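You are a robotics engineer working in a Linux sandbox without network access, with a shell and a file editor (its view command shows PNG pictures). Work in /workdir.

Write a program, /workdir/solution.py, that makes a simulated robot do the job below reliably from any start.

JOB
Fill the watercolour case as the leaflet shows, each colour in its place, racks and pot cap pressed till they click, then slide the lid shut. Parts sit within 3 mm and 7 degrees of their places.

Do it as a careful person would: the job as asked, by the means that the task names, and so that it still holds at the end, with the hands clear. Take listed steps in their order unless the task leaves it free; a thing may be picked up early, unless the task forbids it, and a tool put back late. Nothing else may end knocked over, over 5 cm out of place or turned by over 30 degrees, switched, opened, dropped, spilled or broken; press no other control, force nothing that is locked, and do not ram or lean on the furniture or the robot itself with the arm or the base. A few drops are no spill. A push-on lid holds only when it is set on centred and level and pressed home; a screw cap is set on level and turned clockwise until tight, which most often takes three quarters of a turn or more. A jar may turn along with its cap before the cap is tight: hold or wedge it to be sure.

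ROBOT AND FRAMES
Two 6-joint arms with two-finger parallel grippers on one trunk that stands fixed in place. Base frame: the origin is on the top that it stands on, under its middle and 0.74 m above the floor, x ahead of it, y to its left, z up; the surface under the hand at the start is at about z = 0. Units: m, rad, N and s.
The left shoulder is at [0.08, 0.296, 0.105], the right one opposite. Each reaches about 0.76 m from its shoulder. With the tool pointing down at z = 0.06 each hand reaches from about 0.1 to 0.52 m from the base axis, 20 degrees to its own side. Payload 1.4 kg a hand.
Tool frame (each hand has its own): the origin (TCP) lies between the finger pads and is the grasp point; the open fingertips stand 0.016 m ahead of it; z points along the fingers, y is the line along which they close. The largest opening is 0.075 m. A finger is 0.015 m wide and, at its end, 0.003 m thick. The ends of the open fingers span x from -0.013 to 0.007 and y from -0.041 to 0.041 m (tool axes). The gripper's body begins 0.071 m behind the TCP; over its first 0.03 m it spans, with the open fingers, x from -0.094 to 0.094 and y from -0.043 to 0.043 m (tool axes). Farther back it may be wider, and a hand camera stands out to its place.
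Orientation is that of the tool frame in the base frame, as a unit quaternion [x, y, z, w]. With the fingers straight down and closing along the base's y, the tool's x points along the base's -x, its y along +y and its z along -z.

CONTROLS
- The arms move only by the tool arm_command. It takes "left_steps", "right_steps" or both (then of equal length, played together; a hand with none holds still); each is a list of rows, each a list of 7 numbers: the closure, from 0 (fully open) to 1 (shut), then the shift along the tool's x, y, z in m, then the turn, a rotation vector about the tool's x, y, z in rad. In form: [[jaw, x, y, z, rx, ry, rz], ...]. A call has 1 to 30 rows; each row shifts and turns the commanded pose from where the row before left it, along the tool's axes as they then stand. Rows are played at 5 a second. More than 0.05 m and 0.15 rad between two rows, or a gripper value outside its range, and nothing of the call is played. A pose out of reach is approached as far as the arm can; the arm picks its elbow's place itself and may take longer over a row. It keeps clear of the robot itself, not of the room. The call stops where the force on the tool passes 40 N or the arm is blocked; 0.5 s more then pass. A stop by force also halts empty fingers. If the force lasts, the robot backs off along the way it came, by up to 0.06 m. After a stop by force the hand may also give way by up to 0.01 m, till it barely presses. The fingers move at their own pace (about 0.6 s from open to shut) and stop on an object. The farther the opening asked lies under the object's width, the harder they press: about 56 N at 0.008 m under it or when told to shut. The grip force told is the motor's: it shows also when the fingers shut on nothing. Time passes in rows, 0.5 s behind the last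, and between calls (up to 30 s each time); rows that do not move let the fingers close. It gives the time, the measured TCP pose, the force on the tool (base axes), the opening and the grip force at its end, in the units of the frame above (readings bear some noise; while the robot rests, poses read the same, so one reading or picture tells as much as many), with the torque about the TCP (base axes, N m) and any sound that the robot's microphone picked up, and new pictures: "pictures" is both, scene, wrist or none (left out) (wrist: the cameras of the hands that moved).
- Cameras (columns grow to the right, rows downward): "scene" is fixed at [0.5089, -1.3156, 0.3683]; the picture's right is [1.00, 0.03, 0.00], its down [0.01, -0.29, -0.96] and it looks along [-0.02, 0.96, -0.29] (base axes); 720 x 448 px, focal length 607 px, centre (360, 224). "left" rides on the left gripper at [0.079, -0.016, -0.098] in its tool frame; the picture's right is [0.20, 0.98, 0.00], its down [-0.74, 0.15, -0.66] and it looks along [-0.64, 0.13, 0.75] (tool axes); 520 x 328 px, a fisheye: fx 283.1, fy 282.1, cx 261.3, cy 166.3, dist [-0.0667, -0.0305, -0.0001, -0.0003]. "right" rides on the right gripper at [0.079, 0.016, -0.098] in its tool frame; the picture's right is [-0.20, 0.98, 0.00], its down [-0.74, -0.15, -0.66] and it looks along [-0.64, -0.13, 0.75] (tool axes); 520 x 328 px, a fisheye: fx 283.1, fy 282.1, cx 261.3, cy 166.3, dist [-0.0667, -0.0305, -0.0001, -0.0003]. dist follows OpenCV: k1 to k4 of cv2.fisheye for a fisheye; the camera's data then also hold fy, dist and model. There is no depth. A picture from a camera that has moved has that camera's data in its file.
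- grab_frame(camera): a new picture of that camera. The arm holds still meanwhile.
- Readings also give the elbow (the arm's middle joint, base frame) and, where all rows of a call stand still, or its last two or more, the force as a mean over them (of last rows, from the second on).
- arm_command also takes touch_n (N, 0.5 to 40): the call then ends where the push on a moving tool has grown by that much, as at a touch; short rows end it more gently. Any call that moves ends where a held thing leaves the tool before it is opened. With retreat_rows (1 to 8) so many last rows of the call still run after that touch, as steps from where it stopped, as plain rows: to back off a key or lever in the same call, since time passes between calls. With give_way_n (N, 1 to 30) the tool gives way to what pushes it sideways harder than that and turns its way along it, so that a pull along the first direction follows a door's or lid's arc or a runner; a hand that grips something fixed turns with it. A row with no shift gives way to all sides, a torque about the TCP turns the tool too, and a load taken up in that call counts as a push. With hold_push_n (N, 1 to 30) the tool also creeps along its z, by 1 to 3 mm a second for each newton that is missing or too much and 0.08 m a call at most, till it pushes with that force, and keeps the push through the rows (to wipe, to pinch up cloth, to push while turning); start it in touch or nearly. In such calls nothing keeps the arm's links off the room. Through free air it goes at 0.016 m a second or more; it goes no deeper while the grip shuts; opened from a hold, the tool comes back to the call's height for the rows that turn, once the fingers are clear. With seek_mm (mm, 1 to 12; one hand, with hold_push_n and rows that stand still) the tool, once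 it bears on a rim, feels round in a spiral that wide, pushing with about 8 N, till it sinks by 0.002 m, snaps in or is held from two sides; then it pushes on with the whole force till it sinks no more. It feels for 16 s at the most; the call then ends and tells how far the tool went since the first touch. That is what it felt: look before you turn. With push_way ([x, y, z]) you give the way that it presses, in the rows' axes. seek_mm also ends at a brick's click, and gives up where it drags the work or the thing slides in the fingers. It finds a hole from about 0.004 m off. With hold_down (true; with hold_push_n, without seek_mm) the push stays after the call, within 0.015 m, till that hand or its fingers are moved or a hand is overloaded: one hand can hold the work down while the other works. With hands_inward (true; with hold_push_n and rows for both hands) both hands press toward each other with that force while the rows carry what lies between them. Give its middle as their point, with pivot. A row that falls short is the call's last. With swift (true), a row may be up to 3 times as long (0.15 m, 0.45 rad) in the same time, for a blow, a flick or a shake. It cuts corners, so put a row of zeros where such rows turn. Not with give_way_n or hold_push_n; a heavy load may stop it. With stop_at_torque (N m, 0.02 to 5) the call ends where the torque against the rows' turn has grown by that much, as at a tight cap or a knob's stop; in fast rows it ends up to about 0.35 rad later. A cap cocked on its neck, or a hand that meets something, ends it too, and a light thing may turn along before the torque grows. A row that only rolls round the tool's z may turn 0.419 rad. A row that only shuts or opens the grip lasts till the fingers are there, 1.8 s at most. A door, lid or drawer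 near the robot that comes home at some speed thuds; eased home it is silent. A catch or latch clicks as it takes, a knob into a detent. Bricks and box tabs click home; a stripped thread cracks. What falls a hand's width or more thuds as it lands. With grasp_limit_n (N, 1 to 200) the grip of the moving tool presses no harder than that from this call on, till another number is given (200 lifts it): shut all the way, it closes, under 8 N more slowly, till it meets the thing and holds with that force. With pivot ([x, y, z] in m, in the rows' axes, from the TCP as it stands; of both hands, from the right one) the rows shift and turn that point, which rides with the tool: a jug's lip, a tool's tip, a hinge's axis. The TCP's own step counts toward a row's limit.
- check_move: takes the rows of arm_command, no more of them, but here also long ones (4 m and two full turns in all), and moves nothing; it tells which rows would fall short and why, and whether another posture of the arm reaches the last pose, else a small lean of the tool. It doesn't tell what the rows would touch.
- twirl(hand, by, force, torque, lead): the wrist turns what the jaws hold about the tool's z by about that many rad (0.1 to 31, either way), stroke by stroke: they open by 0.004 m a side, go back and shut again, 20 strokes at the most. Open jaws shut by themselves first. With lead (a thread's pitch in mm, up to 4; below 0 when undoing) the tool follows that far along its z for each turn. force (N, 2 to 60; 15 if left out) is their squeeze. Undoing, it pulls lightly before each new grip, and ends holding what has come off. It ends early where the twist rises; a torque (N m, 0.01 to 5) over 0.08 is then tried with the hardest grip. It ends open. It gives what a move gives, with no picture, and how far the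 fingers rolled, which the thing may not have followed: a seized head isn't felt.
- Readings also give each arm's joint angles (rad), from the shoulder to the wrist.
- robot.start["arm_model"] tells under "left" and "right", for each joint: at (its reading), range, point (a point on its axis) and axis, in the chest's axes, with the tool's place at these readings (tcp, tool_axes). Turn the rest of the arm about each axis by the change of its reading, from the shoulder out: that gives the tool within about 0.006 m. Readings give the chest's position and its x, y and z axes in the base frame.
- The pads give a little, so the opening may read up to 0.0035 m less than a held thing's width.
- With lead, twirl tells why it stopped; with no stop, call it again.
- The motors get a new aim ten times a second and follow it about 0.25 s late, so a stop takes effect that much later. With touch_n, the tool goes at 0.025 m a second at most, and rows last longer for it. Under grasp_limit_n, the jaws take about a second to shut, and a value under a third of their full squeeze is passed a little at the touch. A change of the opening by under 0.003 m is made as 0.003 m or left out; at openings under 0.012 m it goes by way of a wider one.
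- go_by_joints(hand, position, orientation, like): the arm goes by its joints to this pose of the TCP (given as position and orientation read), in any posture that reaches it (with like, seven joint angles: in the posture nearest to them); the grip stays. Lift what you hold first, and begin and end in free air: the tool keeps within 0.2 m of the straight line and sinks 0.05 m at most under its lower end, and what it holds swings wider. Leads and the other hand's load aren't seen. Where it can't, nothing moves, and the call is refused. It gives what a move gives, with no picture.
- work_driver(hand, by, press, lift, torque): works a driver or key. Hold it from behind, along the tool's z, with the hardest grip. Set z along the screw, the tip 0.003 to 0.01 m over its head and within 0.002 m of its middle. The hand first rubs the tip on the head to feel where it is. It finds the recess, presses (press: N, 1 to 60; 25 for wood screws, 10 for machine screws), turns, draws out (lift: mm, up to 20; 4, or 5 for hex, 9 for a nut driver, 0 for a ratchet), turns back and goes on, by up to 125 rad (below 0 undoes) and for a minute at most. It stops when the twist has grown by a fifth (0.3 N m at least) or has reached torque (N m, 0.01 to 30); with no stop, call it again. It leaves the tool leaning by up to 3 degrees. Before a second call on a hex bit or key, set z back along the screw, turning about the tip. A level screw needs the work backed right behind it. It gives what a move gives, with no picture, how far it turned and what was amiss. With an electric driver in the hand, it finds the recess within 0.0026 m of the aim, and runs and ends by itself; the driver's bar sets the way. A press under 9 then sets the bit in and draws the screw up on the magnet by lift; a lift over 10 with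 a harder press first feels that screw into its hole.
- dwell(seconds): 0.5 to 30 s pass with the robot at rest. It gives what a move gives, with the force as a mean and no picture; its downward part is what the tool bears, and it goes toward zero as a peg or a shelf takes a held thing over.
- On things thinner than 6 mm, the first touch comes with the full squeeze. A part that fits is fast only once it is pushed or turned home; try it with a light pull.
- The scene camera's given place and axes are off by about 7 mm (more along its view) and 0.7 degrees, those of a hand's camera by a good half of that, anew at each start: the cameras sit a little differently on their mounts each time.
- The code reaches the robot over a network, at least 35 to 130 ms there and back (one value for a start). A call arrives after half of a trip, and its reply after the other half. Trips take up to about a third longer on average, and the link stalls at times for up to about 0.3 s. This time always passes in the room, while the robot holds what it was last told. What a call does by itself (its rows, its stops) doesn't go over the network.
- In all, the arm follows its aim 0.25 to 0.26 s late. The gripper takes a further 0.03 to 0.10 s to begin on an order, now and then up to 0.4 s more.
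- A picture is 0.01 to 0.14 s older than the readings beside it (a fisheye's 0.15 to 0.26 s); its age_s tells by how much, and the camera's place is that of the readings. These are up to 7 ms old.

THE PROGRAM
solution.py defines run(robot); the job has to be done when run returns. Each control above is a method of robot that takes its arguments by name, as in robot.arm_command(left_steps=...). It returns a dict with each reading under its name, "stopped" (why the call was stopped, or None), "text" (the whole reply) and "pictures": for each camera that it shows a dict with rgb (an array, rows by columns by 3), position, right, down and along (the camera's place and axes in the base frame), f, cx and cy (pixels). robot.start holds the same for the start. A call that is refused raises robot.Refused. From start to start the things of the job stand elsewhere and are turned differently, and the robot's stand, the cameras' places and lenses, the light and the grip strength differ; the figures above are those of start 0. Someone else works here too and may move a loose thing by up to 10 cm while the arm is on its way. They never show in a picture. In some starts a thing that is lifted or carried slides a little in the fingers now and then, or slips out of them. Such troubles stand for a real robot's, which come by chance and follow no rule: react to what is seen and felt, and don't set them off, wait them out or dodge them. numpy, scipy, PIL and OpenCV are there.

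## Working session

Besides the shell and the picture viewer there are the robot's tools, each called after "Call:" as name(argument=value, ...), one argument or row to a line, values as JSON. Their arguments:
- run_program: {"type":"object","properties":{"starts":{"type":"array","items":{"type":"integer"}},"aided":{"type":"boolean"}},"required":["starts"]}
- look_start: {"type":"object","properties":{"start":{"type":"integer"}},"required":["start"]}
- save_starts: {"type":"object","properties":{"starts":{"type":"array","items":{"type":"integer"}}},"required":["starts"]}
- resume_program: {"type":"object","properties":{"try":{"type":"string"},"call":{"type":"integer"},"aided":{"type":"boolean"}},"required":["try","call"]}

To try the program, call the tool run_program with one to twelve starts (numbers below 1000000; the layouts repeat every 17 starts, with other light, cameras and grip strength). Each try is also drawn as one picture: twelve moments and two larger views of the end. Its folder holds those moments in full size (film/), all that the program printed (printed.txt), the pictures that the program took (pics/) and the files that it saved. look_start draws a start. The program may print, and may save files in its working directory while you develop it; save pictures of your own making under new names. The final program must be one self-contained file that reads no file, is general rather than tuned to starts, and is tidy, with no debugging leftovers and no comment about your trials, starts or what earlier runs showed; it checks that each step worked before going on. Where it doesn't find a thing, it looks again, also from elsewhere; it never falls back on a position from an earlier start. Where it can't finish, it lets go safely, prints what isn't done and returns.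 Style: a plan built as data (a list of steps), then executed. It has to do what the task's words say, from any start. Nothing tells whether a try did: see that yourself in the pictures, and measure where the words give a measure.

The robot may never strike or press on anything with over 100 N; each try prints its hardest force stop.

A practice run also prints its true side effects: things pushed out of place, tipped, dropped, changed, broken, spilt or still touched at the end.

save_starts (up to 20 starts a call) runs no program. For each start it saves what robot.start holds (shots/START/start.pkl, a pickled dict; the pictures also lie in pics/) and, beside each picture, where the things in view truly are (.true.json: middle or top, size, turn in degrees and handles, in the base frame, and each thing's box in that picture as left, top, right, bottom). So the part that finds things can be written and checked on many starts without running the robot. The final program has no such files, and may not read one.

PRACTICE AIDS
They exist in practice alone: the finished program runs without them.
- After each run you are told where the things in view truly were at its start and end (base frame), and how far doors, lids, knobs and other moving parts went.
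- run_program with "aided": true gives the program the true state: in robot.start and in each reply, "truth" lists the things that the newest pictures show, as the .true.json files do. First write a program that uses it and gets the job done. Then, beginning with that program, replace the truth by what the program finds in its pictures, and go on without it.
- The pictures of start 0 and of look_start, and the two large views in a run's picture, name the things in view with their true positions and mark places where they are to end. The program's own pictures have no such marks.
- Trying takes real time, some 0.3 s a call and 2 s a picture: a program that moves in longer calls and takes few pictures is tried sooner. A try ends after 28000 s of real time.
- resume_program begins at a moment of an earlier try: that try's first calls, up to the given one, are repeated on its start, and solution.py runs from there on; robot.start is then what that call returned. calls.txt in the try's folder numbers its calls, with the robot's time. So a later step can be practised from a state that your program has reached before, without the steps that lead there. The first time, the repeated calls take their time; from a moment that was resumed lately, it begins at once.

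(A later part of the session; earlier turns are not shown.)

View /workdir/pics/a.png

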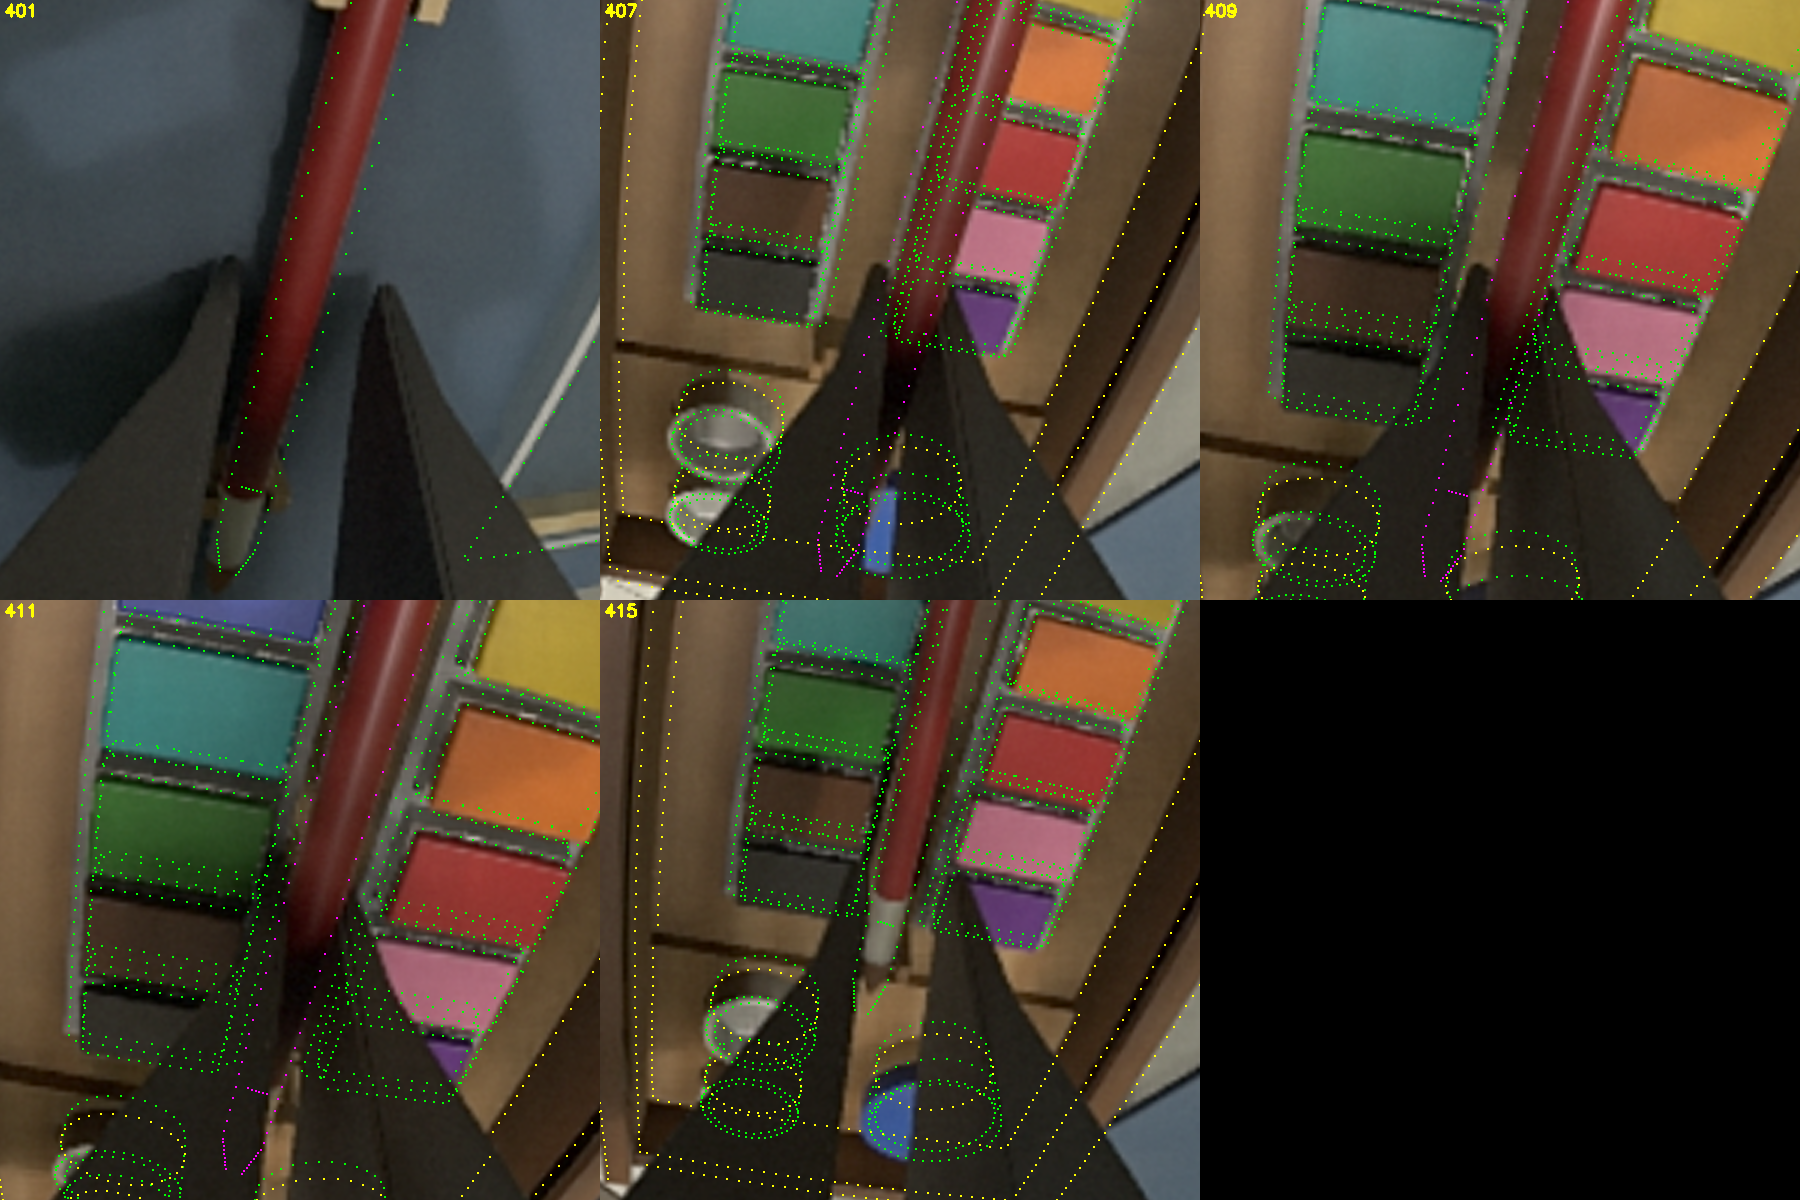

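```bash
cd /workdir && cat dbg.py | head -50; cat > t44.py <<'E'
from dl import *
V,L=views_of('037')
v=V[415];sc=4
im=canvas(v,sc,1.2)
C=v.e['case']
for T,col in ((shift(-.0413,0,.034),(0,255,0)),(shift(-.0398,-.0041,.034)@rot_z(3*DEG),(255,0,255))):
    overlay(im,v,brush_wire,C@T,sc,col)
for b in FORKS:
    for p in v.project(apply(C,MM*box_corners(*b))): cv2.circle(im,tuple((p*sc+sc/2-.5).astype(int)),2,(0,255,255),-1)
sheet([im[:800,850:1350],canvas(v,sc,1.2)[:800,850:1350]],2)
E
python t44.py
```

```text
from lib import *
import pickle,glob,sys,time
np.set_printoptions(precision=4,suppress=True,linewidth=170)
def canvas(v,sc=1,gam=0.7): return cv2.resize((255*(v.rgb[:,:,::-1]/255.)**gam).astype(np.uint8),None,fx=sc,fy=sc,interpolation=cv2.INTER_CUBIC if sc>=1 else cv2.INTER_AREA)
def overlay(im,v,wire_of,T,sc=1,col=(0,255,0)):
    w=wire_of(apply(inv(T),v.eye),T[2,:3]);P=apply(T,w[:,:3])
    for u,r in np.round((v.project(P)+.5)*sc-.5).astype(int):
        if 0<=u<im.shape[1]-1 and 0<=r<im.shape[0]-1: im[r:r+(2 if sc>=2 else 1),u:u+(2 if sc>=2 else 1)]=col
    return im
def sheet(ims,cols,out='pics/a.png'):
    h=max(i.shape[0] for i in ims);w=max(i.shape[1] for i in ims)
    ims=[cv2.copyMakeBorder(i,0,h-i.shape[0],0,w-i.shape[1],0) for i in ims]
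    while len(ims)%cols: ims.append(ims[0]*0)
    cv2.imwrite(out,np.vstack([np.hstack(ims[i:i+cols]) for i in range(0,len(ims),cols)]))
def fmt(T): return '(%.1f %.1f %.1f y%.1f t%.1f)'%(*(T[:3,3]*1000),yaw_of(T)/DEG,tilt_of(T)/DEG)

class Stub:
    def __init__(s,start): s.start=start
def dataset(path):
    D=pickle.load(open(path if '/' in str(path) else f'runs/009_start{path}/survey.pkl','rb'))
    arms={n:Arm(Stub(D['start']),n) for n in('left','right')};views=[];truth={}
    for e in D['log']:
        v=View(e['pic']);a=arms[e['arm']];v.arm,v.motor,v.way,v.gap=a,e['motor'],e['way'],e['gap'];a.locate(v)
        v.blocked=v.off_lens|v.cover([apply(v.tool,h) for h in finger_hulls(v.gap)],4);views.append(v)
        for t in e['truth'] or []: truth[(t['name'],*np.round(t['centre'],2))]=t
    for t in D['start'].get('truth',[]): truth[(t['name'],*np.round(t['centre'],2))]=t
    for a in arms.values():
        vs=[v for v in views if v.arm is a]
        if vs:
            g=grey_gain(np.vstack([v.rgb for v in vs]),np.vstack([~v.blocked for v in vs]))
            for v in vs: v.balance(g)
    return D,arms,views,list(truth.values())
def bundle(groups,make,P,names,reaches=(5,3,3,2,2,2),prior=3.,start=2):
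    """groups: dicts T0,T,spread,items=[(view,blocked,paint,extra)] sharing one pose. make(P,extra)->wire_of. Refines P[names] (mm)."""
    P=dict(P);n_=len(names)
    for it,reach in enumerate(reaches):
        H=np.eye(n_)/prior**2;g=np.zeros(n_);sq=[];sc=[];keep=[]
        for G in groups:
            T=G.setdefault('T',G['T0']);spread=G['spread']
            A=np.diag(1/np.square(spread)) if np.ndim(spread)==1 else np.linalg.inv(spread)
            a=-A@between(G['T0'],T);B=np.zeros((6,n_))
            for v,blocked,paint,extra in G['items']:
                e=apply(inv(T),v.eye);w=make(P,extra)(e,T[2,:3]);pts=apply(T,w[:,:3]);px=v.project(pts)
                bl=v.blocked if blocked is None else blocked
                sl=np.stack([v.project(pts+1e-5*k)-px for k in np.eye(3)],2)/1e-5
                t=unit(np.einsum('nij,nj->ni',sl,w[:,3:6]@T[:3,:3].T));n=t[:,::-1]*(1,-1);ac=np.einsum('ni,nij->nj',n,sl)
                J=np.c_[ac,np.cross(pts-T[:3,3],ac)];K=[]
                for nm in names:
                    w2=make({**P,nm:P[nm]+1e-4},extra)(e,T[2,:3])
                    K.append((ac*(apply(T,w2[:,:3])-pts)).sum(1)/1e-4 if len(w2)==len(w) else 0*J[:,0])
```

View /workdir/pics/a.png

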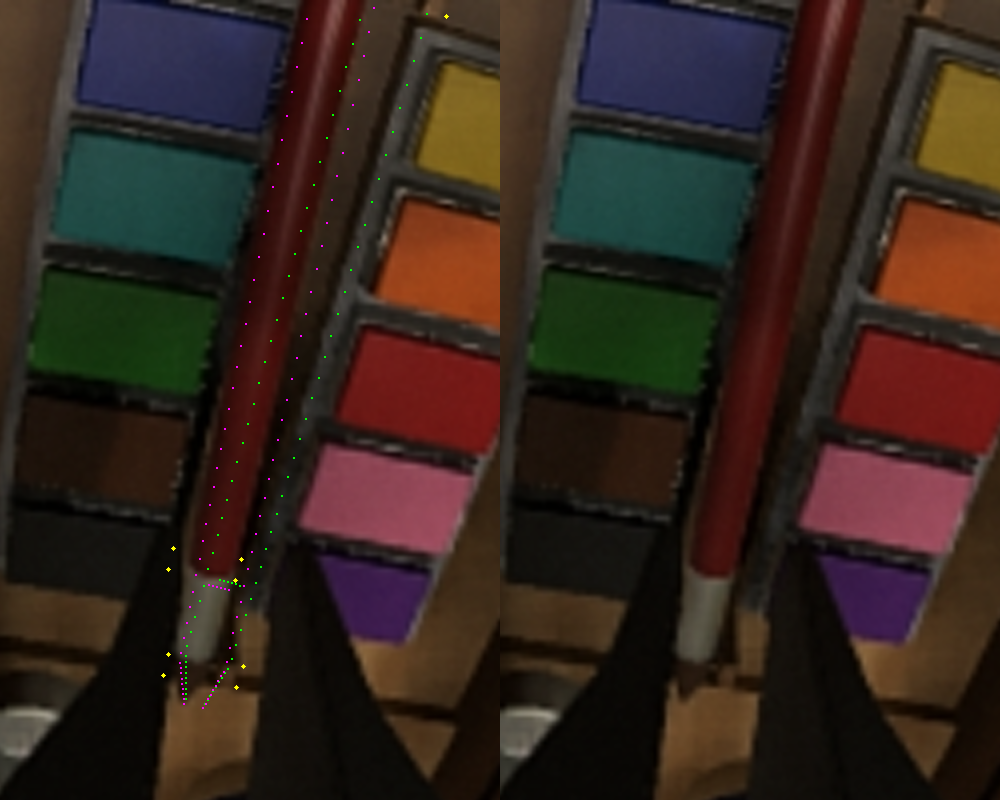

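```bash
cd /workdir
cat > src/j_slides.py <<'E'


# ---------------------------------------------------------------- making room for the lid

CASE_RIM = loop(rectangle(CASE_LENGTH, CASE_WIDTH, 0), ANY, 12)[:, :3]
CASE_GRASPS = [grasp for end in HALF_TURN
               for centre, width, yaw in [((x, y, 37), 10, 0) for x in (-90, -45, 0, 45) for y in (70, -70)] + [((-124, 0, 37), 8, np.pi / 2)]
               for grasp in across(centre, (0, 0, 0), width, (0, -15, 15, -30, 30), rot_z(yaw + end))]
NOSE_UP = 5 * DEG


def lid_at(x, y=0.0, z=0.0, pitch=0.0):
    """The lid in the case, its leading edge so many mm beside and over the grooves' floor."""
    return shift(MM * x, MM * y, MM * (GROOVE[0] + z)) @ rot_y(pitch) @ shift(MM * LID[0])


def plan_gap(room, points, boxes):
    """Seen from above, how far outlines stay from boxes, the robot, the leaflet and the table's edge."""
    feet = [(pose(arm.root), *upright(*FOOT / MM)) for arm in room.arms]
    gaps = [box_distance(apply(inv(T), points)[..., :2], MM * np.array(low[:2]), MM * np.array(high[:2])).min(-1)
            for T, low, high in boxes + feet]
    edge = -box_distance(apply(inv(room.bench), points)[..., :2], (-0.55, -0.7), (WALL, 0.7)).max(-1)
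    return np.min([*gaps, edge, norm(points[..., :2]).min(-1) - 0.09, room.high_gap(points @ np.eye(3, 4))], 0)


def case_gap(room, poses):
    loose = [(part.T, *part.kind.boxes[0]) for part in room.parts if part.seat is None]
    return plan_gap(room, apply(poses, CASE_RIM), room.furniture()[:2] + loose)


def entry_costs(room, arm, poses):
    """How awkward it is to slide the lid in with the case at each pose; best is straight away from the arm's base."""
    hold = shift(z=0.012) @ rot_z(np.pi) @ rot_y(15 * DEG) @ DOWN @ pose(-PAD)
    tools = poses[:, None] @ np.array([lid_at(x) for x in (CASE_LENGTH + 10, 0, -INNER_LENGTH)]) @ hold
    out = tools[:, 0, :2, 3] - arm.root[:2]
    askew = np.arccos(np.clip(-(unit(out) * poses[:, :2, 0]).sum(-1), -1, 1))
    costs = (askew / (25 * DEG)) ** 2 + ((norm(out) - 0.3) / 0.12) ** 2
    q = inverse(arm.root, tools)
    chosen = (costs < 12) & (arm.slack(q).min(1) > 0.05)
    rim = apply(poses[chosen] @ lid_at(CASE_LENGTH + 10), LID_KIND.rim[:len(LID_KIND.rim) // 2:3])
    gaps = np.minimum(plan_gap(room, rim, [(room.boards[1].T, *box) for box in BRUSH_RESTS]),
                      room.clearance(arm, q[chosen], 0.03, None, [], planning=True).min(1))
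    costs[chosen] += np.where(gaps > 0.005, 2 * ramp(gaps, 0.025, 0.005), np.inf)
    return np.where(chosen, costs, np.inf)


def slide(*poses):
    """Level poses in small steps through some others."""
    path = [poses[0]]
    for a, b in zip(poses, poses[1:]):
        step = between(a, b)
        path += [nudge(a, share * step) for share in np.linspace(0, 1, 2 + int(norm(step[:3]) / 0.012 + abs(step[5]) / 0.09))[1:]]
    return np.array(path)


def case_path(room, arms):
    """The arm that is to slide the lid in, and a free way for the case to where it can."""
    start = room.case.T
    places = room.bench @ flat(*combinations(np.arange(-0.46, -0.08, 0.02), around(0.6, 0.02), np.arange(0, 360, 7.5) * DEG))
    places = places[norm(places[:, :3, 3] - start[:3, 3]) < 0.45]
    places = np.concatenate([[start], places[case_gap(room, places) > 0.012]])
    steps = between(start, places)
    efforts = 4 * norm(steps[:, :3]) + 0.4 * np.abs(steps[:, 5]) + 1.5 * (norm(steps) > 1e-6)
    costs = np.array([entry_costs(room, arm, places) for arm in arms]) + efforts
    hubs = room.bench @ pose([(-0.2, 0, 0), (-0.27, 0, 0), (-0.35, 0, 0), (-0.43, 0, 0)])
    least = min(case_gap(room, start) - 0.002, 0.006)
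    for index in np.argsort(costs, None)[:300]:
        hand, place = np.unravel_index(index, costs.shape)
        goal = places[place]
        for vias in [[]] + [[level(pose(hub[:3, 3], T[:3, :3])) for T in (start, goal)] for hub in hubs]:
            path = slide(start, *vias, goal)
            if np.isfinite(costs[hand, place]) and case_gap(room, path).min() > least:
                return arms[hand], path if place else path[:0]
    raise Trouble("there is no room for the lid")


def case_grasp(room, arms, path):
    """The arm and the grasp of a wall that take the case farthest along a path, and how far."""
    tools, options = path[:, None] @ np.array([grasp.T for grasp in CASE_GRASPS]), []
    for arm in arms:
        first = inverse(arm.root, np.array([tools[0], hover(tools[0])]))
        free = room.clearance(arm, first, 0.024, planning=True).min(0) > 0.003
        able = free & (room.clearance(arm, inverse(arm.root, np.array([tools, hover(tools)])), 0.024, None, [], planning=True).min(0) > 0.012)
        for grasp, count, T in zip(CASE_GRASPS, np.cumprod(able, 0).sum(0), tools[0]):
            options.append((count - grasp.fitting / 4 - 10 * abs(grasp.T[0, 3]) - 3 * norm(T[:3, 3] - arm.root), count, arm, grasp))
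    return max(options, key=lambda option: option[0])[1:]
E
python - <<'E'
import re
p='/workdir/src/b_vision.py';s=open(p).read()
s=s.replace("BRUSH_RADIUS, BRUSH_BUTT, BRUSH_NECK, BRUSH_FERRULE, BRUSH_TIP = 4.5, -80, 41, 64.5, 80","BRUSH_RADIUS, BRUSH_BUTT, BRUSH_NECK, BRUSH_FERRULE, BRUSH_TIP = 4.0, -78, 41, 64.5, 79")
open(p,'w').write(s)
E
./build.sh; cat t19.py | head -30; cat t24.py
cat > t45.py <<'E'
from dl import *
from t19 import getroom
E
```

```text
from dbg2 import *
KN={k.name:k for k in KINDS}
def getroom(s):
    bench,leaf,boards,case,parts,errs=pickle.load(open(f'room{s}.pkl','rb'));st=pickle.load(open(f'shots/{s}/start.pkl','rb'))
    arms=[Arm(Stub(st),n) for n in('left','right')];room=Room(arms,bench);room.leaflet,room.leaflet_doubt=leaf,(.005,.005)
    room.boards=[Landmark(b,None,None) for b in boards];room.case=Landmark(case,None,None);room.parts=[Part(KN[k],T,colour=c) for k,T,c in parts]
    for a,e in zip(arms,errs): a.errors=e;a.motor=PARKED+(a.motor[0],0,0,0,0,0)
    return room,[a for a in arms if a.errors.any()]
ROW=list(PAINTS)
def seats(room):
    out=[];ps=lambda n:[p for p in room.parts if p.kind.name==n]
    out+=[(p,shift(*(MM*np.array((*r,11))))) for p,r in zip(ps('rack'),RACK_SEATS)]
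    un=[c for c in ROW if not any(p.colour==c for p in room.parts)]
    for p in ps('pan'): p.colour=p.colour or un.pop()
    out+=[([p for p in ps('pan') if p.colour==c][0],shift(*(MM*np.array((-41.7+24*(i%5-2),26 if i<5 else -26,13))))) for i,c in enumerate(ROW)]
    out+=[(p,shift(*(MM*np.array((*r,12.4))))) for p,r in zip(ps('well'),WELL_SEATS)]
    out+=[(ps('pot')[0],shift(.083,.0278,.0124)),(ps('cap')[0],shift(.083,.0278,.0294)),(ps('brush')[0],shift(-.0413,0,.033)),(ps('lid')[0],shift(.004,0,.042))]
    return out
if __name__=='__main__':
  for s in map(int,sys.argv[1:]):
    room,arms=getroom(s);txt='';t0=time.time()
    for p,seat in seats(room):
        T=room.case.T@seat;chain='';r=min(norm(p.middle[:2]-a.root[:2]) for a in arms)
        for k in range(4):
            m=first_move(room,arms,p,T,[q for q in room.parts if q.seat is not None and q.kind.name in('rack','pot')])
            if m is None: chain+='X';break
            tl=[np.arccos(-(P@m.grasp.T)[2,2])/DEG for P in(m.start,m.end)]
            chain+=m.arm.name[0]+'%d>%d'%tuple(np.round(tl))+('' if m.last else '(%.1f)'%m.cost);p.T=m.end
            if m.last: break
        p.T,p.seat=T,seat
from t19 import *
ims=[]
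for s in map(int,sys.argv[1:]):
    room,arms=getroom(s);im=np.full((600,640,3),255,np.uint8);B=inv(room.bench)
    def px(p): p=apply(B,p);return np.int32(np.c_[320-p[...,1]*520,110-p[...,0]*640*520/640])
    def box(T,lo,hi,col): cv2.polylines(im,[px(apply(T,MM*np.array([[lo[0],lo[1],0],[hi[0],lo[1],0],[hi[0],hi[1],0],[lo[0],hi[1],0]])))],True,col,1)
    for T,lo,hi in room.furniture(): box(T,lo,hi,(120,60,0))
    box(room.case.T,(128,-68),(375,68),(0,160,0));box(room.leaflet,(0,-211),(146,211),(0,0,0))
    for p in room.parts:
        if p.kind.round: cv2.circle(im,tuple(px(p.middle[None])[0]),int(p.kind.half[0]*520),(255,0,0) if p.kind.name=='cap' else (0,0,200),1)
        else:
            for lo,hi in p.kind.boxes: box(p.T,lo,hi,(0,0,200))
    for a in room.arms:
        c=tuple(px(a.root[None])[0]);box(pose(a.root),(-39,-103),(39,103),(0,0,0))
        if a in arms: cv2.circle(im,c,260,(200,200,200),1);cv2.circle(im,c,int(.66*520),(200,200,200),1)
    cv2.circle(im,tuple(px(np.zeros((1,3)))[0]),28,(0,0,0),-1);cv2.putText(im,str(s),(5,60),0,.7,(0,0,0),2);ims.append(im[30:480])
sheet(ims,3)
```

```bash
cd /workdir && cat > t45.py <<'E'
from t19 import *
ims=[]
for s in map(int,sys.argv[1:]):
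    room,arms=getroom(s);im=np.full((600,640,3),255,np.uint8);B=inv(room.bench)
    for p,seat in seats(room)[:-1]: p.T,p.seat=room.case.T@seat,seat
    def px(p): p=apply(B,p);return np.int32(np.c_[320-p[...,1]*440,110-p[...,0]*440])
    def box(T,lo,hi,col): cv2.polylines(im,[px(apply(T,MM*np.array([[lo[0],lo[1],0],[hi[0],lo[1],0],[hi[0],hi[1],0],[lo[0],hi[1],0]])))],True,col,1)
    for T,lo,hi in room.furniture(): box(T,lo,hi,(120,60,0))
    box(room.leaflet,(0,-211),(146,211),(0,0,0))
    for p in room.parts:
        if p.seat is None:
            for lo,hi in p.kind.boxes: box(p.T,lo,hi,(0,0,200))
    for a in room.arms: box(pose(a.root),(-39,-103),(39,103),(0,0,0))
    cv2.circle(im,tuple(px(np.zeros((1,3)))[0]),24,(0,0,0),-1)
    t0=time.time();txt=''
    try:
        arm,path=case_path(room,arms)
        t1=time.time()-t0
        goal=path[-1] if len(path) else room.case.T
        txt='%s n%d c%.1f %.1fs'%(arm.name,len(path),entry_costs(room,arm,goal[None])[0],t1)
        for T in path[::3]: box(T,(-128,-75),(128,75),(220,220,220))
        box(goal,(-128,-75),(128,75),(0,160,0));box(goal,(128,-68),(375,68),(200,0,200))
        for k in range(5):
            if len(path)<2: break
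            n,a,g=case_grasp(room,arms,path);txt+=' %s%d'%(a.name[0],n)
            if n<2: break
            path=path[n-1:];room.case.T=path[0]
            for p in room.parts:
                if p.seat is not None: p.T=room.case.T@p.seat
    except Trouble as e: txt=str(e)
    print(s,txt)
    cv2.putText(im,str(s)+' '+txt,(5,60),0,.6,(0,0,0),1);ims.append(im[40:420,20:620])
sheet(ims,3)
E
python t45.py 0 1 2 3 4 5 6 7 8 9 10 11 12 13 14 15 16
```

```text
0 right n29 c9.8 5.5s r29
1 right n28 c10.7 3.7s r25 r4
2 left n39 c9.4 4.3s l39
3 right n19 c10.6 4.3s r19
4 right n36 c11.2 4.0s r36
5 right n30 c10.6 4.2s r25 r6
6 there is no room for the lid
7 there is no room for the lid
8 there is no room for the lid
9 there is no room for the lid
10 right n23 c10.7 4.3s r23
11 there is no room for the lid
12 right n9 c11.7 4.5s r9
13 left n30 c11.6 4.1s l30
14 there is no room for the lid
15 right n19 c11.0 4.5s r19
16 right n22 c11.5 4.2s r22
```

View /workdir/pics/a.png

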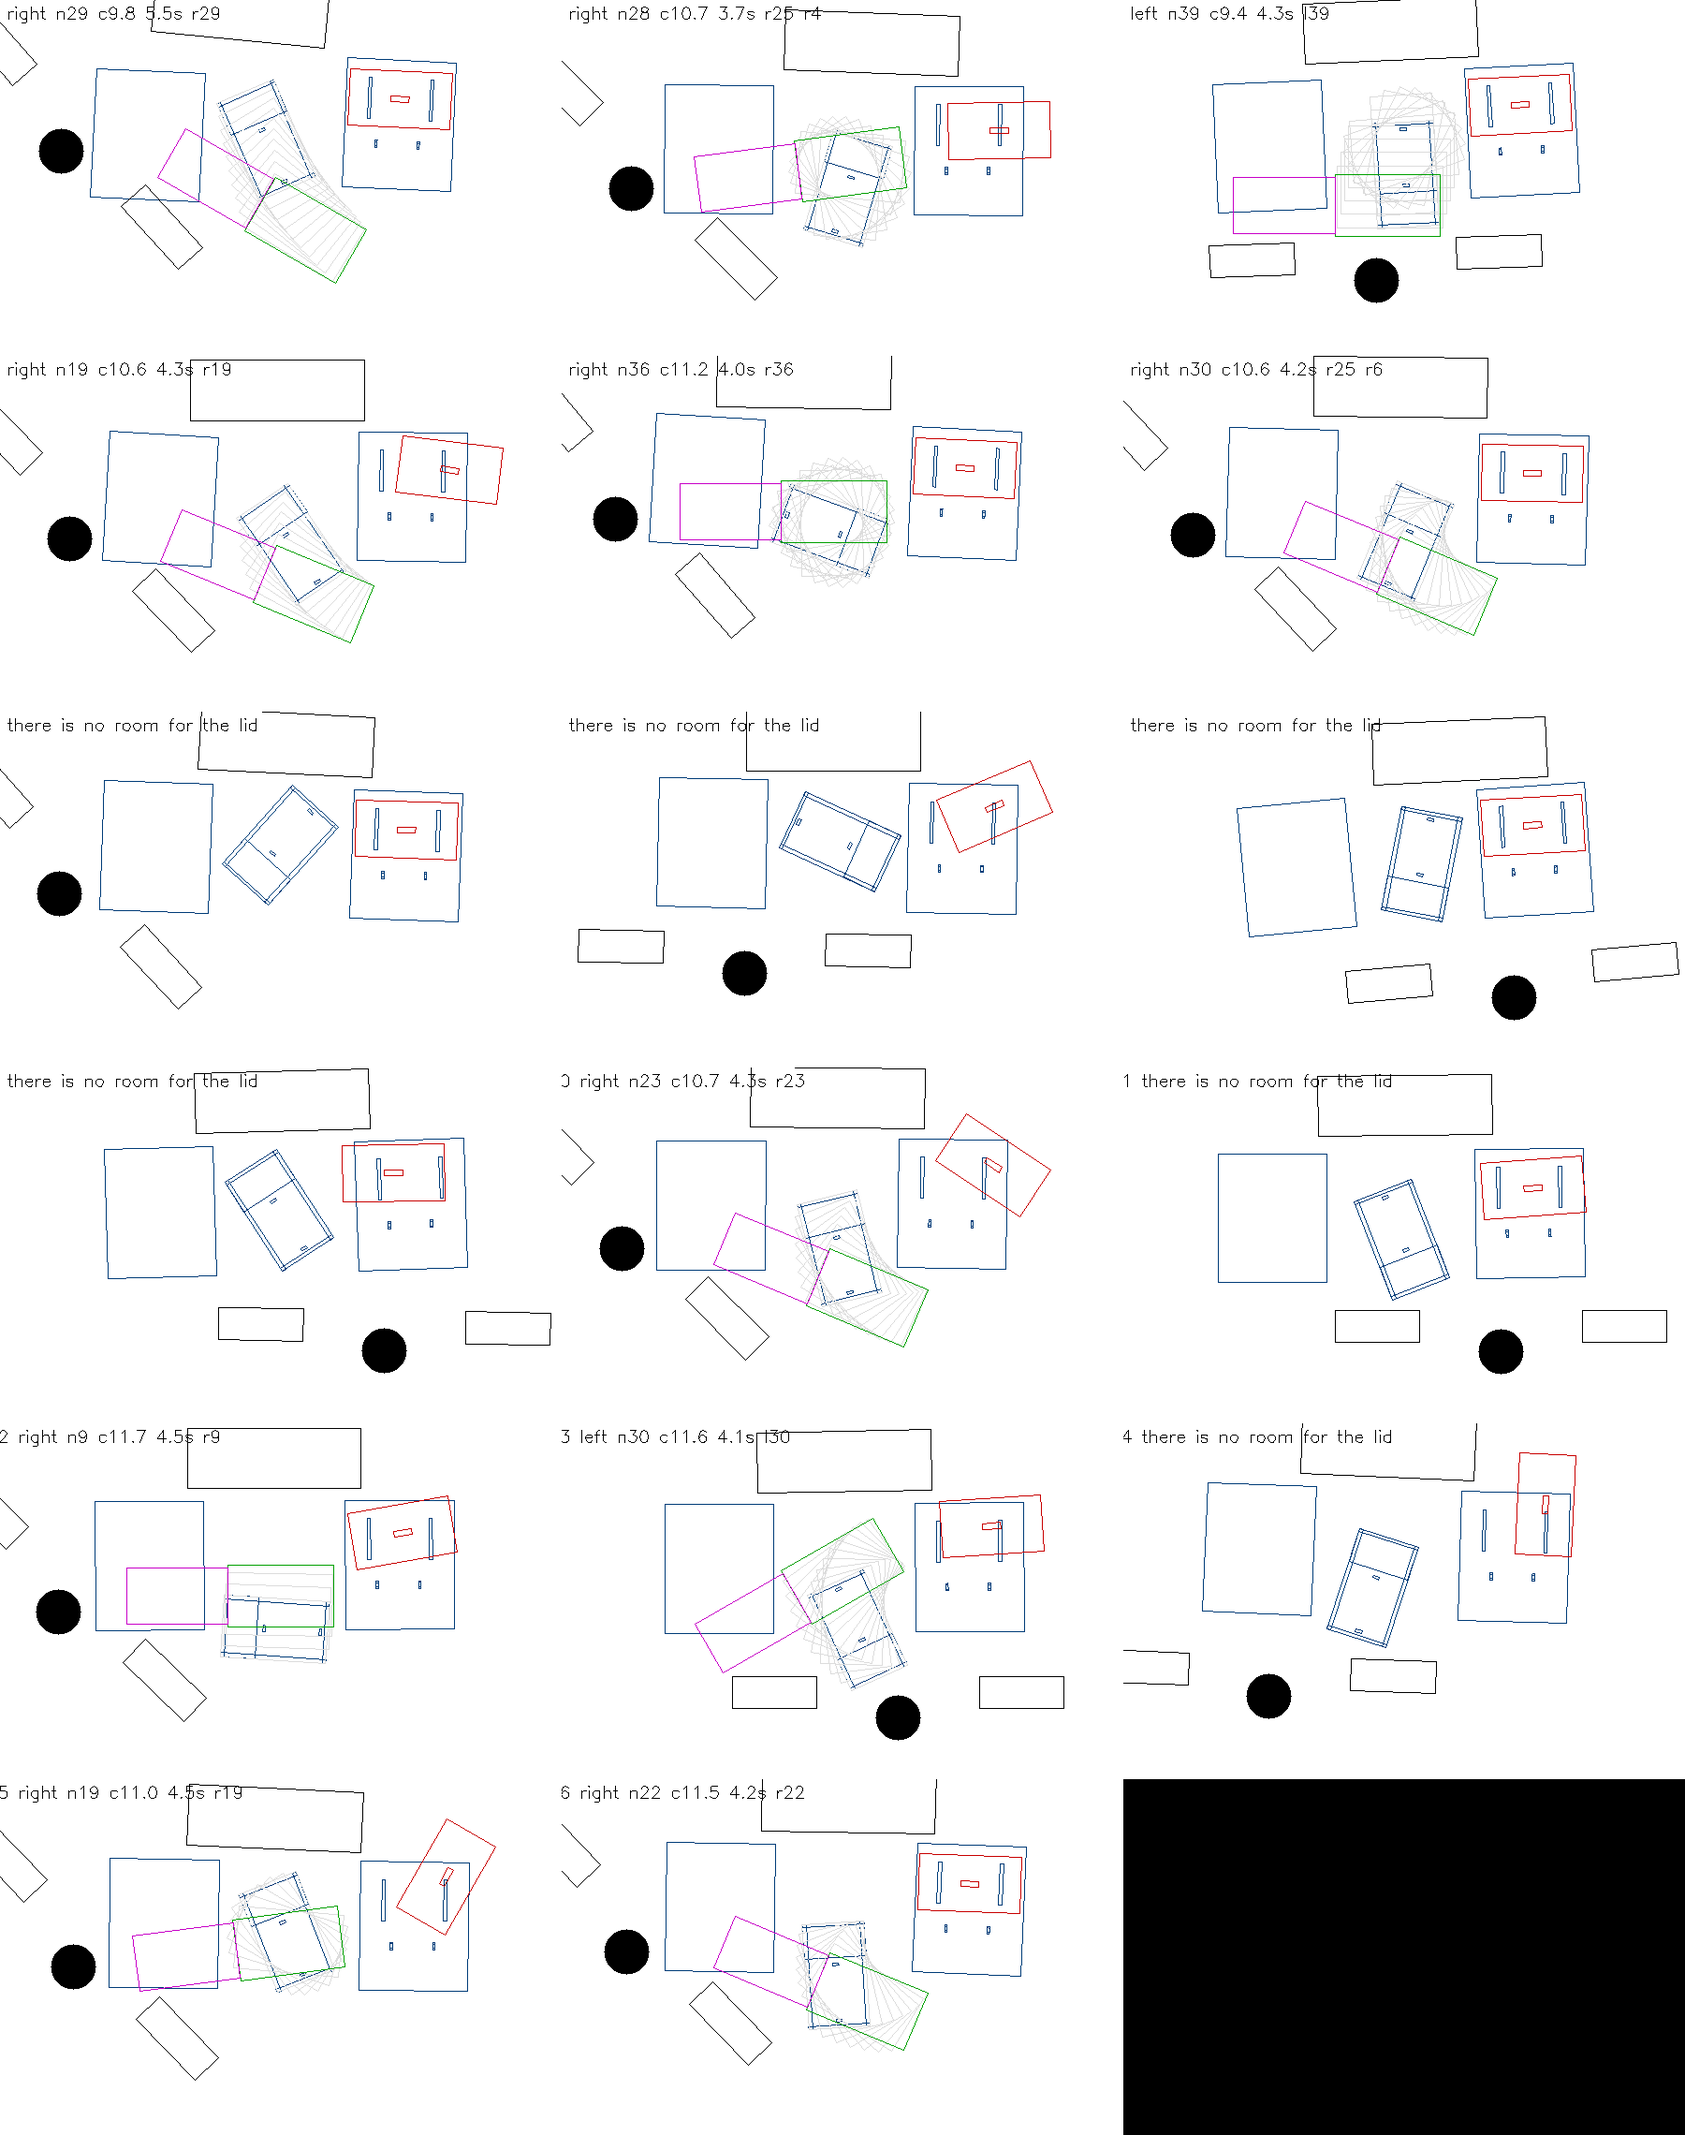

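```bash
cd /workdir && python - <<'E'
p='/workdir/src/j_slides.py';s=open(p).read()
s=s.replace("""    hold = shift(z=0.012) @ rot_z(np.pi) @ rot_y(15 * DEG) @ DOWN @ pose(-PAD)
""","""    hold = shift(z=0.012) @ rot_z(np.pi) @ rot_y(np.array([-15, -15, -35]) * DEG) @ DOWN @ pose(-PAD)
""")
open(p,'w').write(s)
E
./build.sh; sed -i 's/^sheet(ims,3)/sheet([cv2.resize(i,None,fx=.75,fy=.75,interpolation=cv2.INTER_AREA) for i in ims],4)/' t45.py; python t45.py 0 1 2 3 4 5 6 7 8 9 10 11 12 13 14 15 16
```

```text
0 right n48 c0.5 7.7s r48
1 right n37 c8.0 5.2s r33 r5
2 left n24 c1.7 4.9s r24
3 right n27 c7.2 5.2s r27
4 right n58 c4.3 5.7s r42 r17
5 right n48 c6.9 5.5s r40 r9
6 right n6 c5.1 4.9s r6
7 left n28 c0.1 4.5s r28
8 right n29 c0.3 4.0s l29
9 right n34 c0.3 4.3s l34
10 right n26 c9.1 5.3s r26
11 right n14 c0.4 4.3s l14
12 right n32 c0.1 4.1s r32
13 right n21 c0.1 4.3s l21
14 there is no room for the lid
15 right n22 c8.4 4.1s r22
16 right n42 c0.2 4.3s r37 r6
```

View /workdir/pics/a.png

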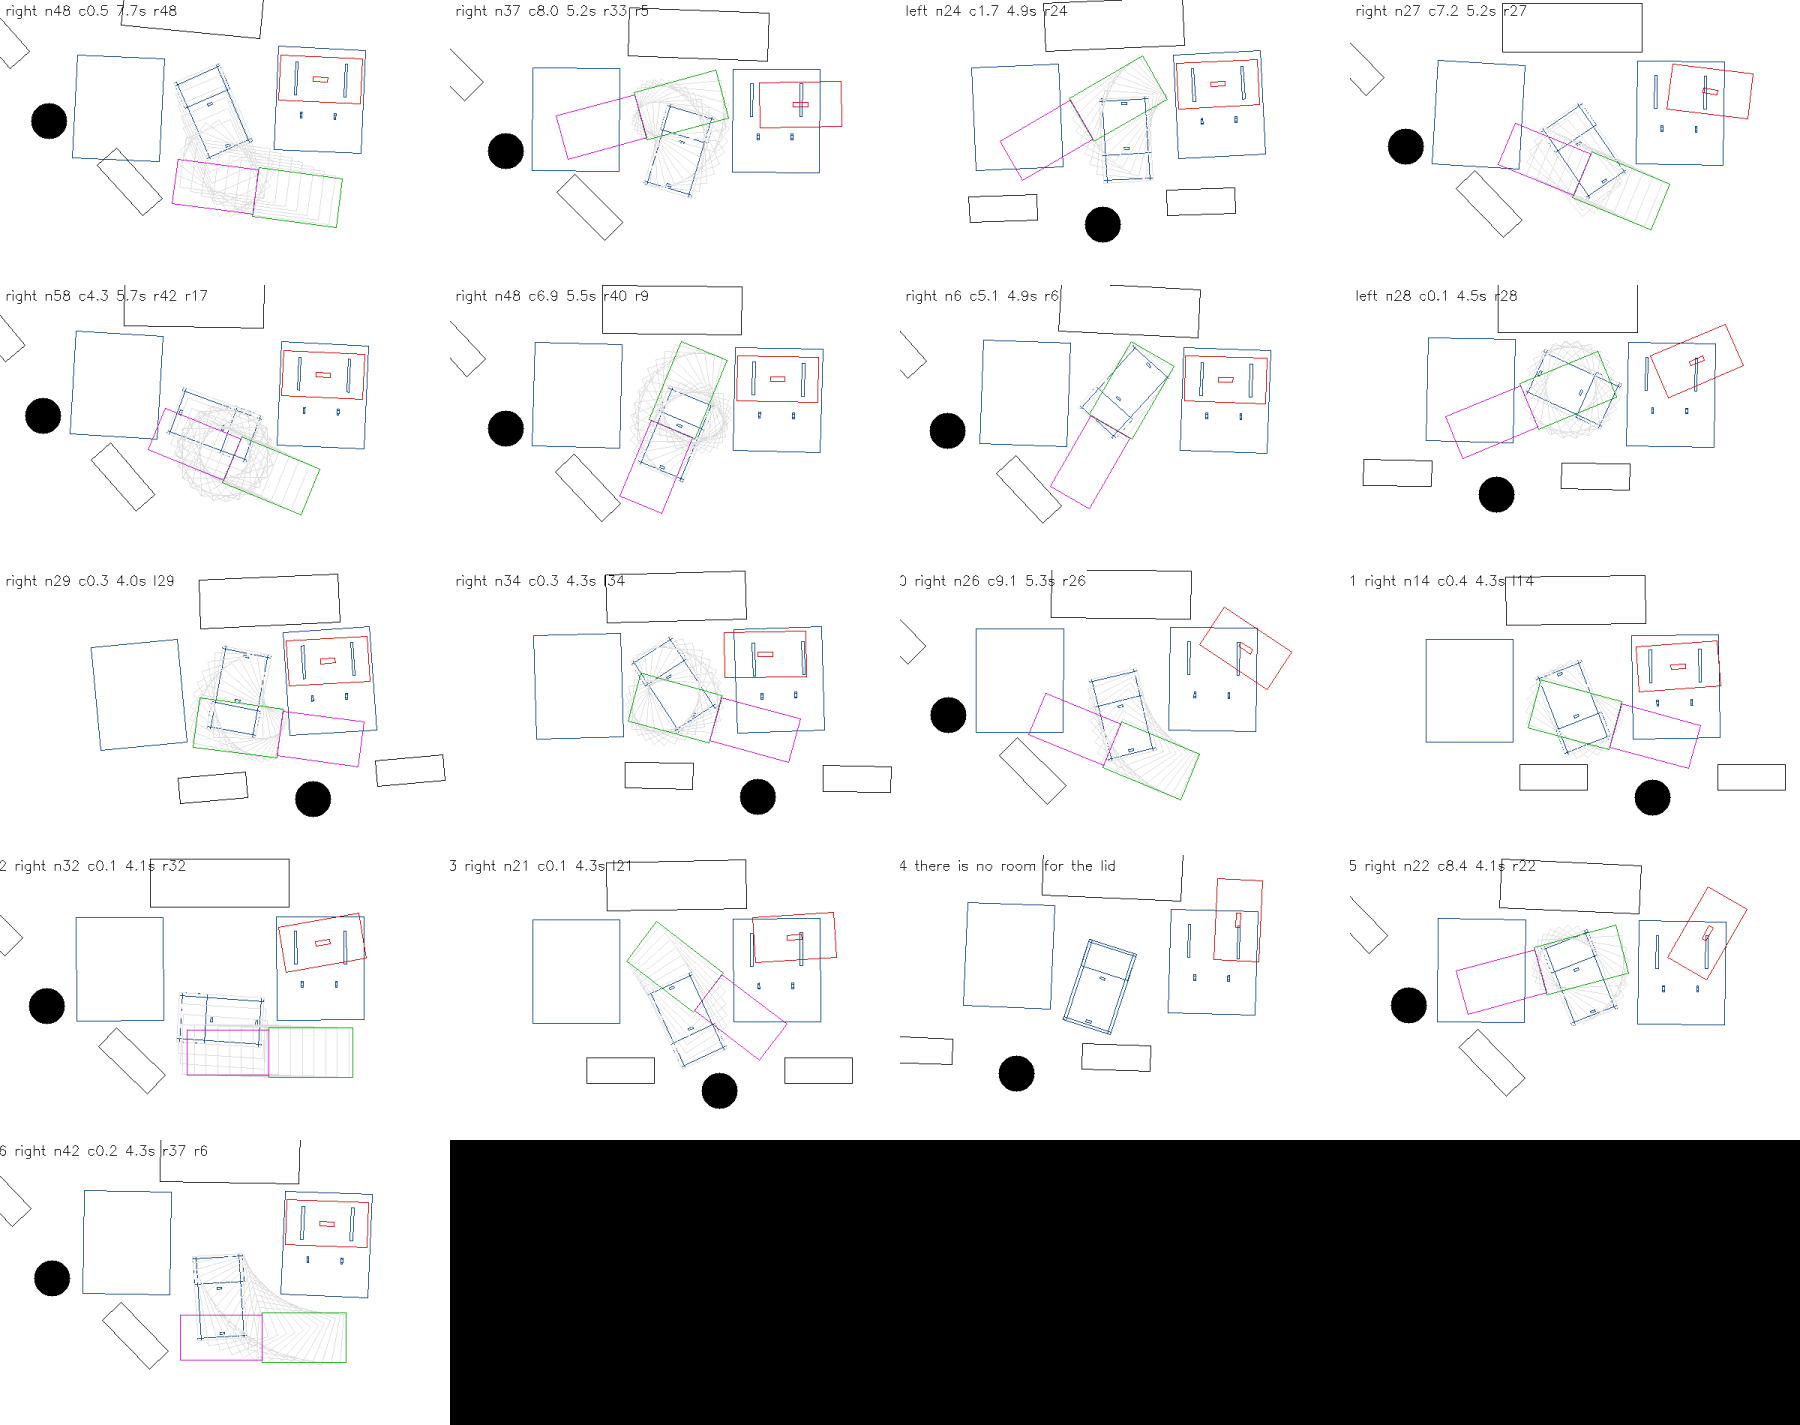

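```bash
cd /workdir && python - <<'E'
p='/workdir/src/k_worker.py';s=open(p).read()
a=s.index("    def lay_in(self");b=s.index("    def insert(self")
s=s[:a]+'''    def lay_in(self, arm, step, move, view):
        """Lower the brush past the end wall, line it up over its forks and let it drop in."""
        equal, forks = inv(self.room.case.T @ step.T) @ move.end, MM * np.array([[-69, 0, 0], [68, 0, 0]])
        self.spot_held(arm, view)
        seat = self.spot_case(view) @ step.T
        arm.glide(*(seat @ shift(0.006, 0, z) @ equal @ inv(arm.hold) for z in (0.03, 0.014)), still=2)
        for attempt in range(8):
            view = self.room.look(arm)
            seat = self.spot_case(view) @ step.T
            arm.glide(*(seat @ shift(x, 0, z) @ equal @ inv(arm.hold) for x, z in ((0.003, 0.012), (0, 0.006), (0, 0))), pace=0.006, still=2)
            off = apply(inv(seat) @ arm.tool @ arm.hold @ inv(equal), forks) - forks
            note("lay", off / MM, truth("brush", step.seat), arm.force)
            if np.abs(off[:, :2]).max() < 0.0012 + 0.0002 * attempt:
                break
            arm.glide(shift(z=0.01) @ arm.tool, still=2)
        self.let_go(arm, move.grasp.opening + 0.004)

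    def drag_case(self, path):
        """Take the case by a wall and drag it as far along a path as the arm can."""
        room = self.room
        count, arm, grasp = case_grasp(room, self.hands, path)
        note("drag case", count, len(path), arm.name)
        arm.opening = grasp.opening
        self.spot_case(self.go(arm, hover(room.case.T @ grasp.T)))
        arm.glide(hover(room.case.T @ grasp.T, 0.025), room.case.T @ grasp.T)
        arm.grip(0, grasp_limit_n=56)
        note("gap %.1f" % (arm.gap / MM))
        hold = inv(arm.tool) @ room.case.T
        arm.glide(*path[1:count] @ inv(hold), pace=0.015)
        arm.push(0 * UP, still=1)
        room.put_case(arm.tool @ hold)
        arm.grip(grasp.opening)
        self.spot_case(self.draw_back(arm))

'''+s[b:]
s=s.replace('''        room.case.T = level(found.T)
        for part in room.parts:
            if part.seat is not None:
                part.T = room.case.T @ part.seat
        return found.T''','''        room.put_case(found.T)
        return found.T''')
open(p,'w').write(s)
p='/workdir/src/g_room.py';s=open(p).read()
s=s.replace('''    def ground(self''','''    def put_case(self, T):
        self.case.T = level(T)
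        for part in self.parts:
            if part.seat is not None:
                part.T = self.case.T @ part.seat

    def ground(self''')
open(p,'w').write(s)
p='/workdir/src/l_plan.py';s=open(p).read()
s=s.replace("(-41.3, 0, 33)","(-41.3, 0, 34)")
open(p,'w').write(s)
E
cat > x14.py <<'E'
RESUME = ('037', 's16')
def experiment(w):
    global QUIET
    QUIET = True
    room = w.room
    w.install(PLAN[16])
    checkpoint(w, 's17')
    for _ in range(3):
        arm, path = case_path(room, w.hands)
        if len(path) == 0: break
        w.drag_case(path)
    checkpoint(w, 'placed')
    lid = pick(w, 'lid')
    grasp = [g for g in across((0, 0, 12), (0, 0, 1), 14, (-15,), rot_z(np.pi))][0]
    starts = [lid.T @ S for S in lid.kind.symmetry]
    slack = [arm.slack(inverse(arm.root, T @ grasp.T)) for T in starts]
    note(slack)
    w.take(lid, Move(arm, grasp, starts[np.argmax(slack)], None, True))
    w.spot_held(arm, room.look(arm))
    view = w.go(arm, hover(room.case.T @ lid_at(140, 0, 0, NOSE_UP) @ inv(arm.hold)))
    w.spot_held(arm, view); w.spot_case(view)
    checkpoint(w, 'lid')
    arm.glide(room.case.T @ lid_at(140, 0, 3, NOSE_UP) @ inv(arm.hold), still=2)
    view = room.look(arm)
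    w.spot_held(arm, view); w.spot_case(view)
    note(truth('lid'))
E
./build.sh dev.py x14.py
```

```text
(no output)
```

Call:
resume_program(
  try="037_start9",
  call=397,
  aided=true,
)

```text
start 9: the program ran to its end; ended at 807 s after 26 calls; force stops 0; side effects: none; picture: runs/038_start9/film.png
truly, at the start (base frame, m): watercolour case middle [0.352, 0.247, 0.026], turned 31.0 degrees; paint pan middle [0.197, 0.564, 0.012], turned -104.0 degrees; paint pan middle [0.349, 0.553, 0.013], turned 13.0 degrees; paint pan middle [0.203, 0.408, 0.013], turned 91.0 degrees; paint pan middle [0.376, 0.617, 0.013], turned -70.0 degrees; paint pan middle [0.272, 0.468, 0.013], turned -49.0 degrees; paint pan middle [0.508, 0.417, 0.013], turned -50.0 degrees; paint pan middle [0.204, 0.655, 0.013], turned -19.0 degrees; paint pan middle [0.453, 0.657, 0.013], turned -177.0 degrees; paint pan middle [0.132, 0.432, 0.007], turned -85.0 degrees; paint pan middle [0.407, 0.492, 0.013], turned -74.0 degrees; mixing well middle [0.254, -0.013, 0.015], turned 78.0 degrees; mixing well middle [0.117, -0.051, 0.009], turned 151.0 degrees; rinsing pot middle [0.131, -0.177, 0.012], turned 52.0 degrees; travel brush middle [0.307, -0.071, 0.018], turned -90.0 degrees; sliding lid middle [0.433, -0.031, 0.025], turned 89.0 degrees
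truly, at the end (base frame, m): watercolour case middle [0.352, 0.246, 0.026], turned 31.0 degrees; paint pan middle [0.261, 0.222, 0.021], turned -149.0 degrees; paint pan middle [0.282, 0.235, 0.021], turned 31.0 degrees; paint pan middle [0.303, 0.248, 0.021], turned 30.0 degrees; paint pan middle [0.323, 0.259, 0.021], turned -149.0 degrees; paint pan middle [0.344, 0.271, 0.021], turned -149.0 degrees; paint pan middle [0.289, 0.178, 0.021], turned -149.0 degrees; paint pan middle [0.308, 0.19, 0.021], turned 30.0 degrees; paint pan middle [0.33, 0.202, 0.021], turned -149.0 degrees; paint pan middle [0.35, 0.215, 0.021], turned -149.0 degrees; paint pan middle [0.371, 0.227, 0.021], turned -149.0 degrees; mixing well middle [0.422, 0.254, 0.021], turned 112.0 degrees; mixing well middle [0.455, 0.273, 0.021], turned 166.0 degrees; rinsing pot middle [0.409, 0.312, 0.024], turned 96.0 degrees; travel brush middle [0.319, 0.226, 0.031], turned 31.0 degrees; sliding lid middle [0.433, -0.031, 0.025], turned 89.0 degrees
File "solution.py", line 2200, in run | experiment(w) | File "solution.py", line 2225, in experiment | arm, path = case_path(room, w.hands) | File "solution.py", line 1775, in case_path | raise Trouble("there is no room for the lid") | <run_path>.Trouble: there is no room for the lid |
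```

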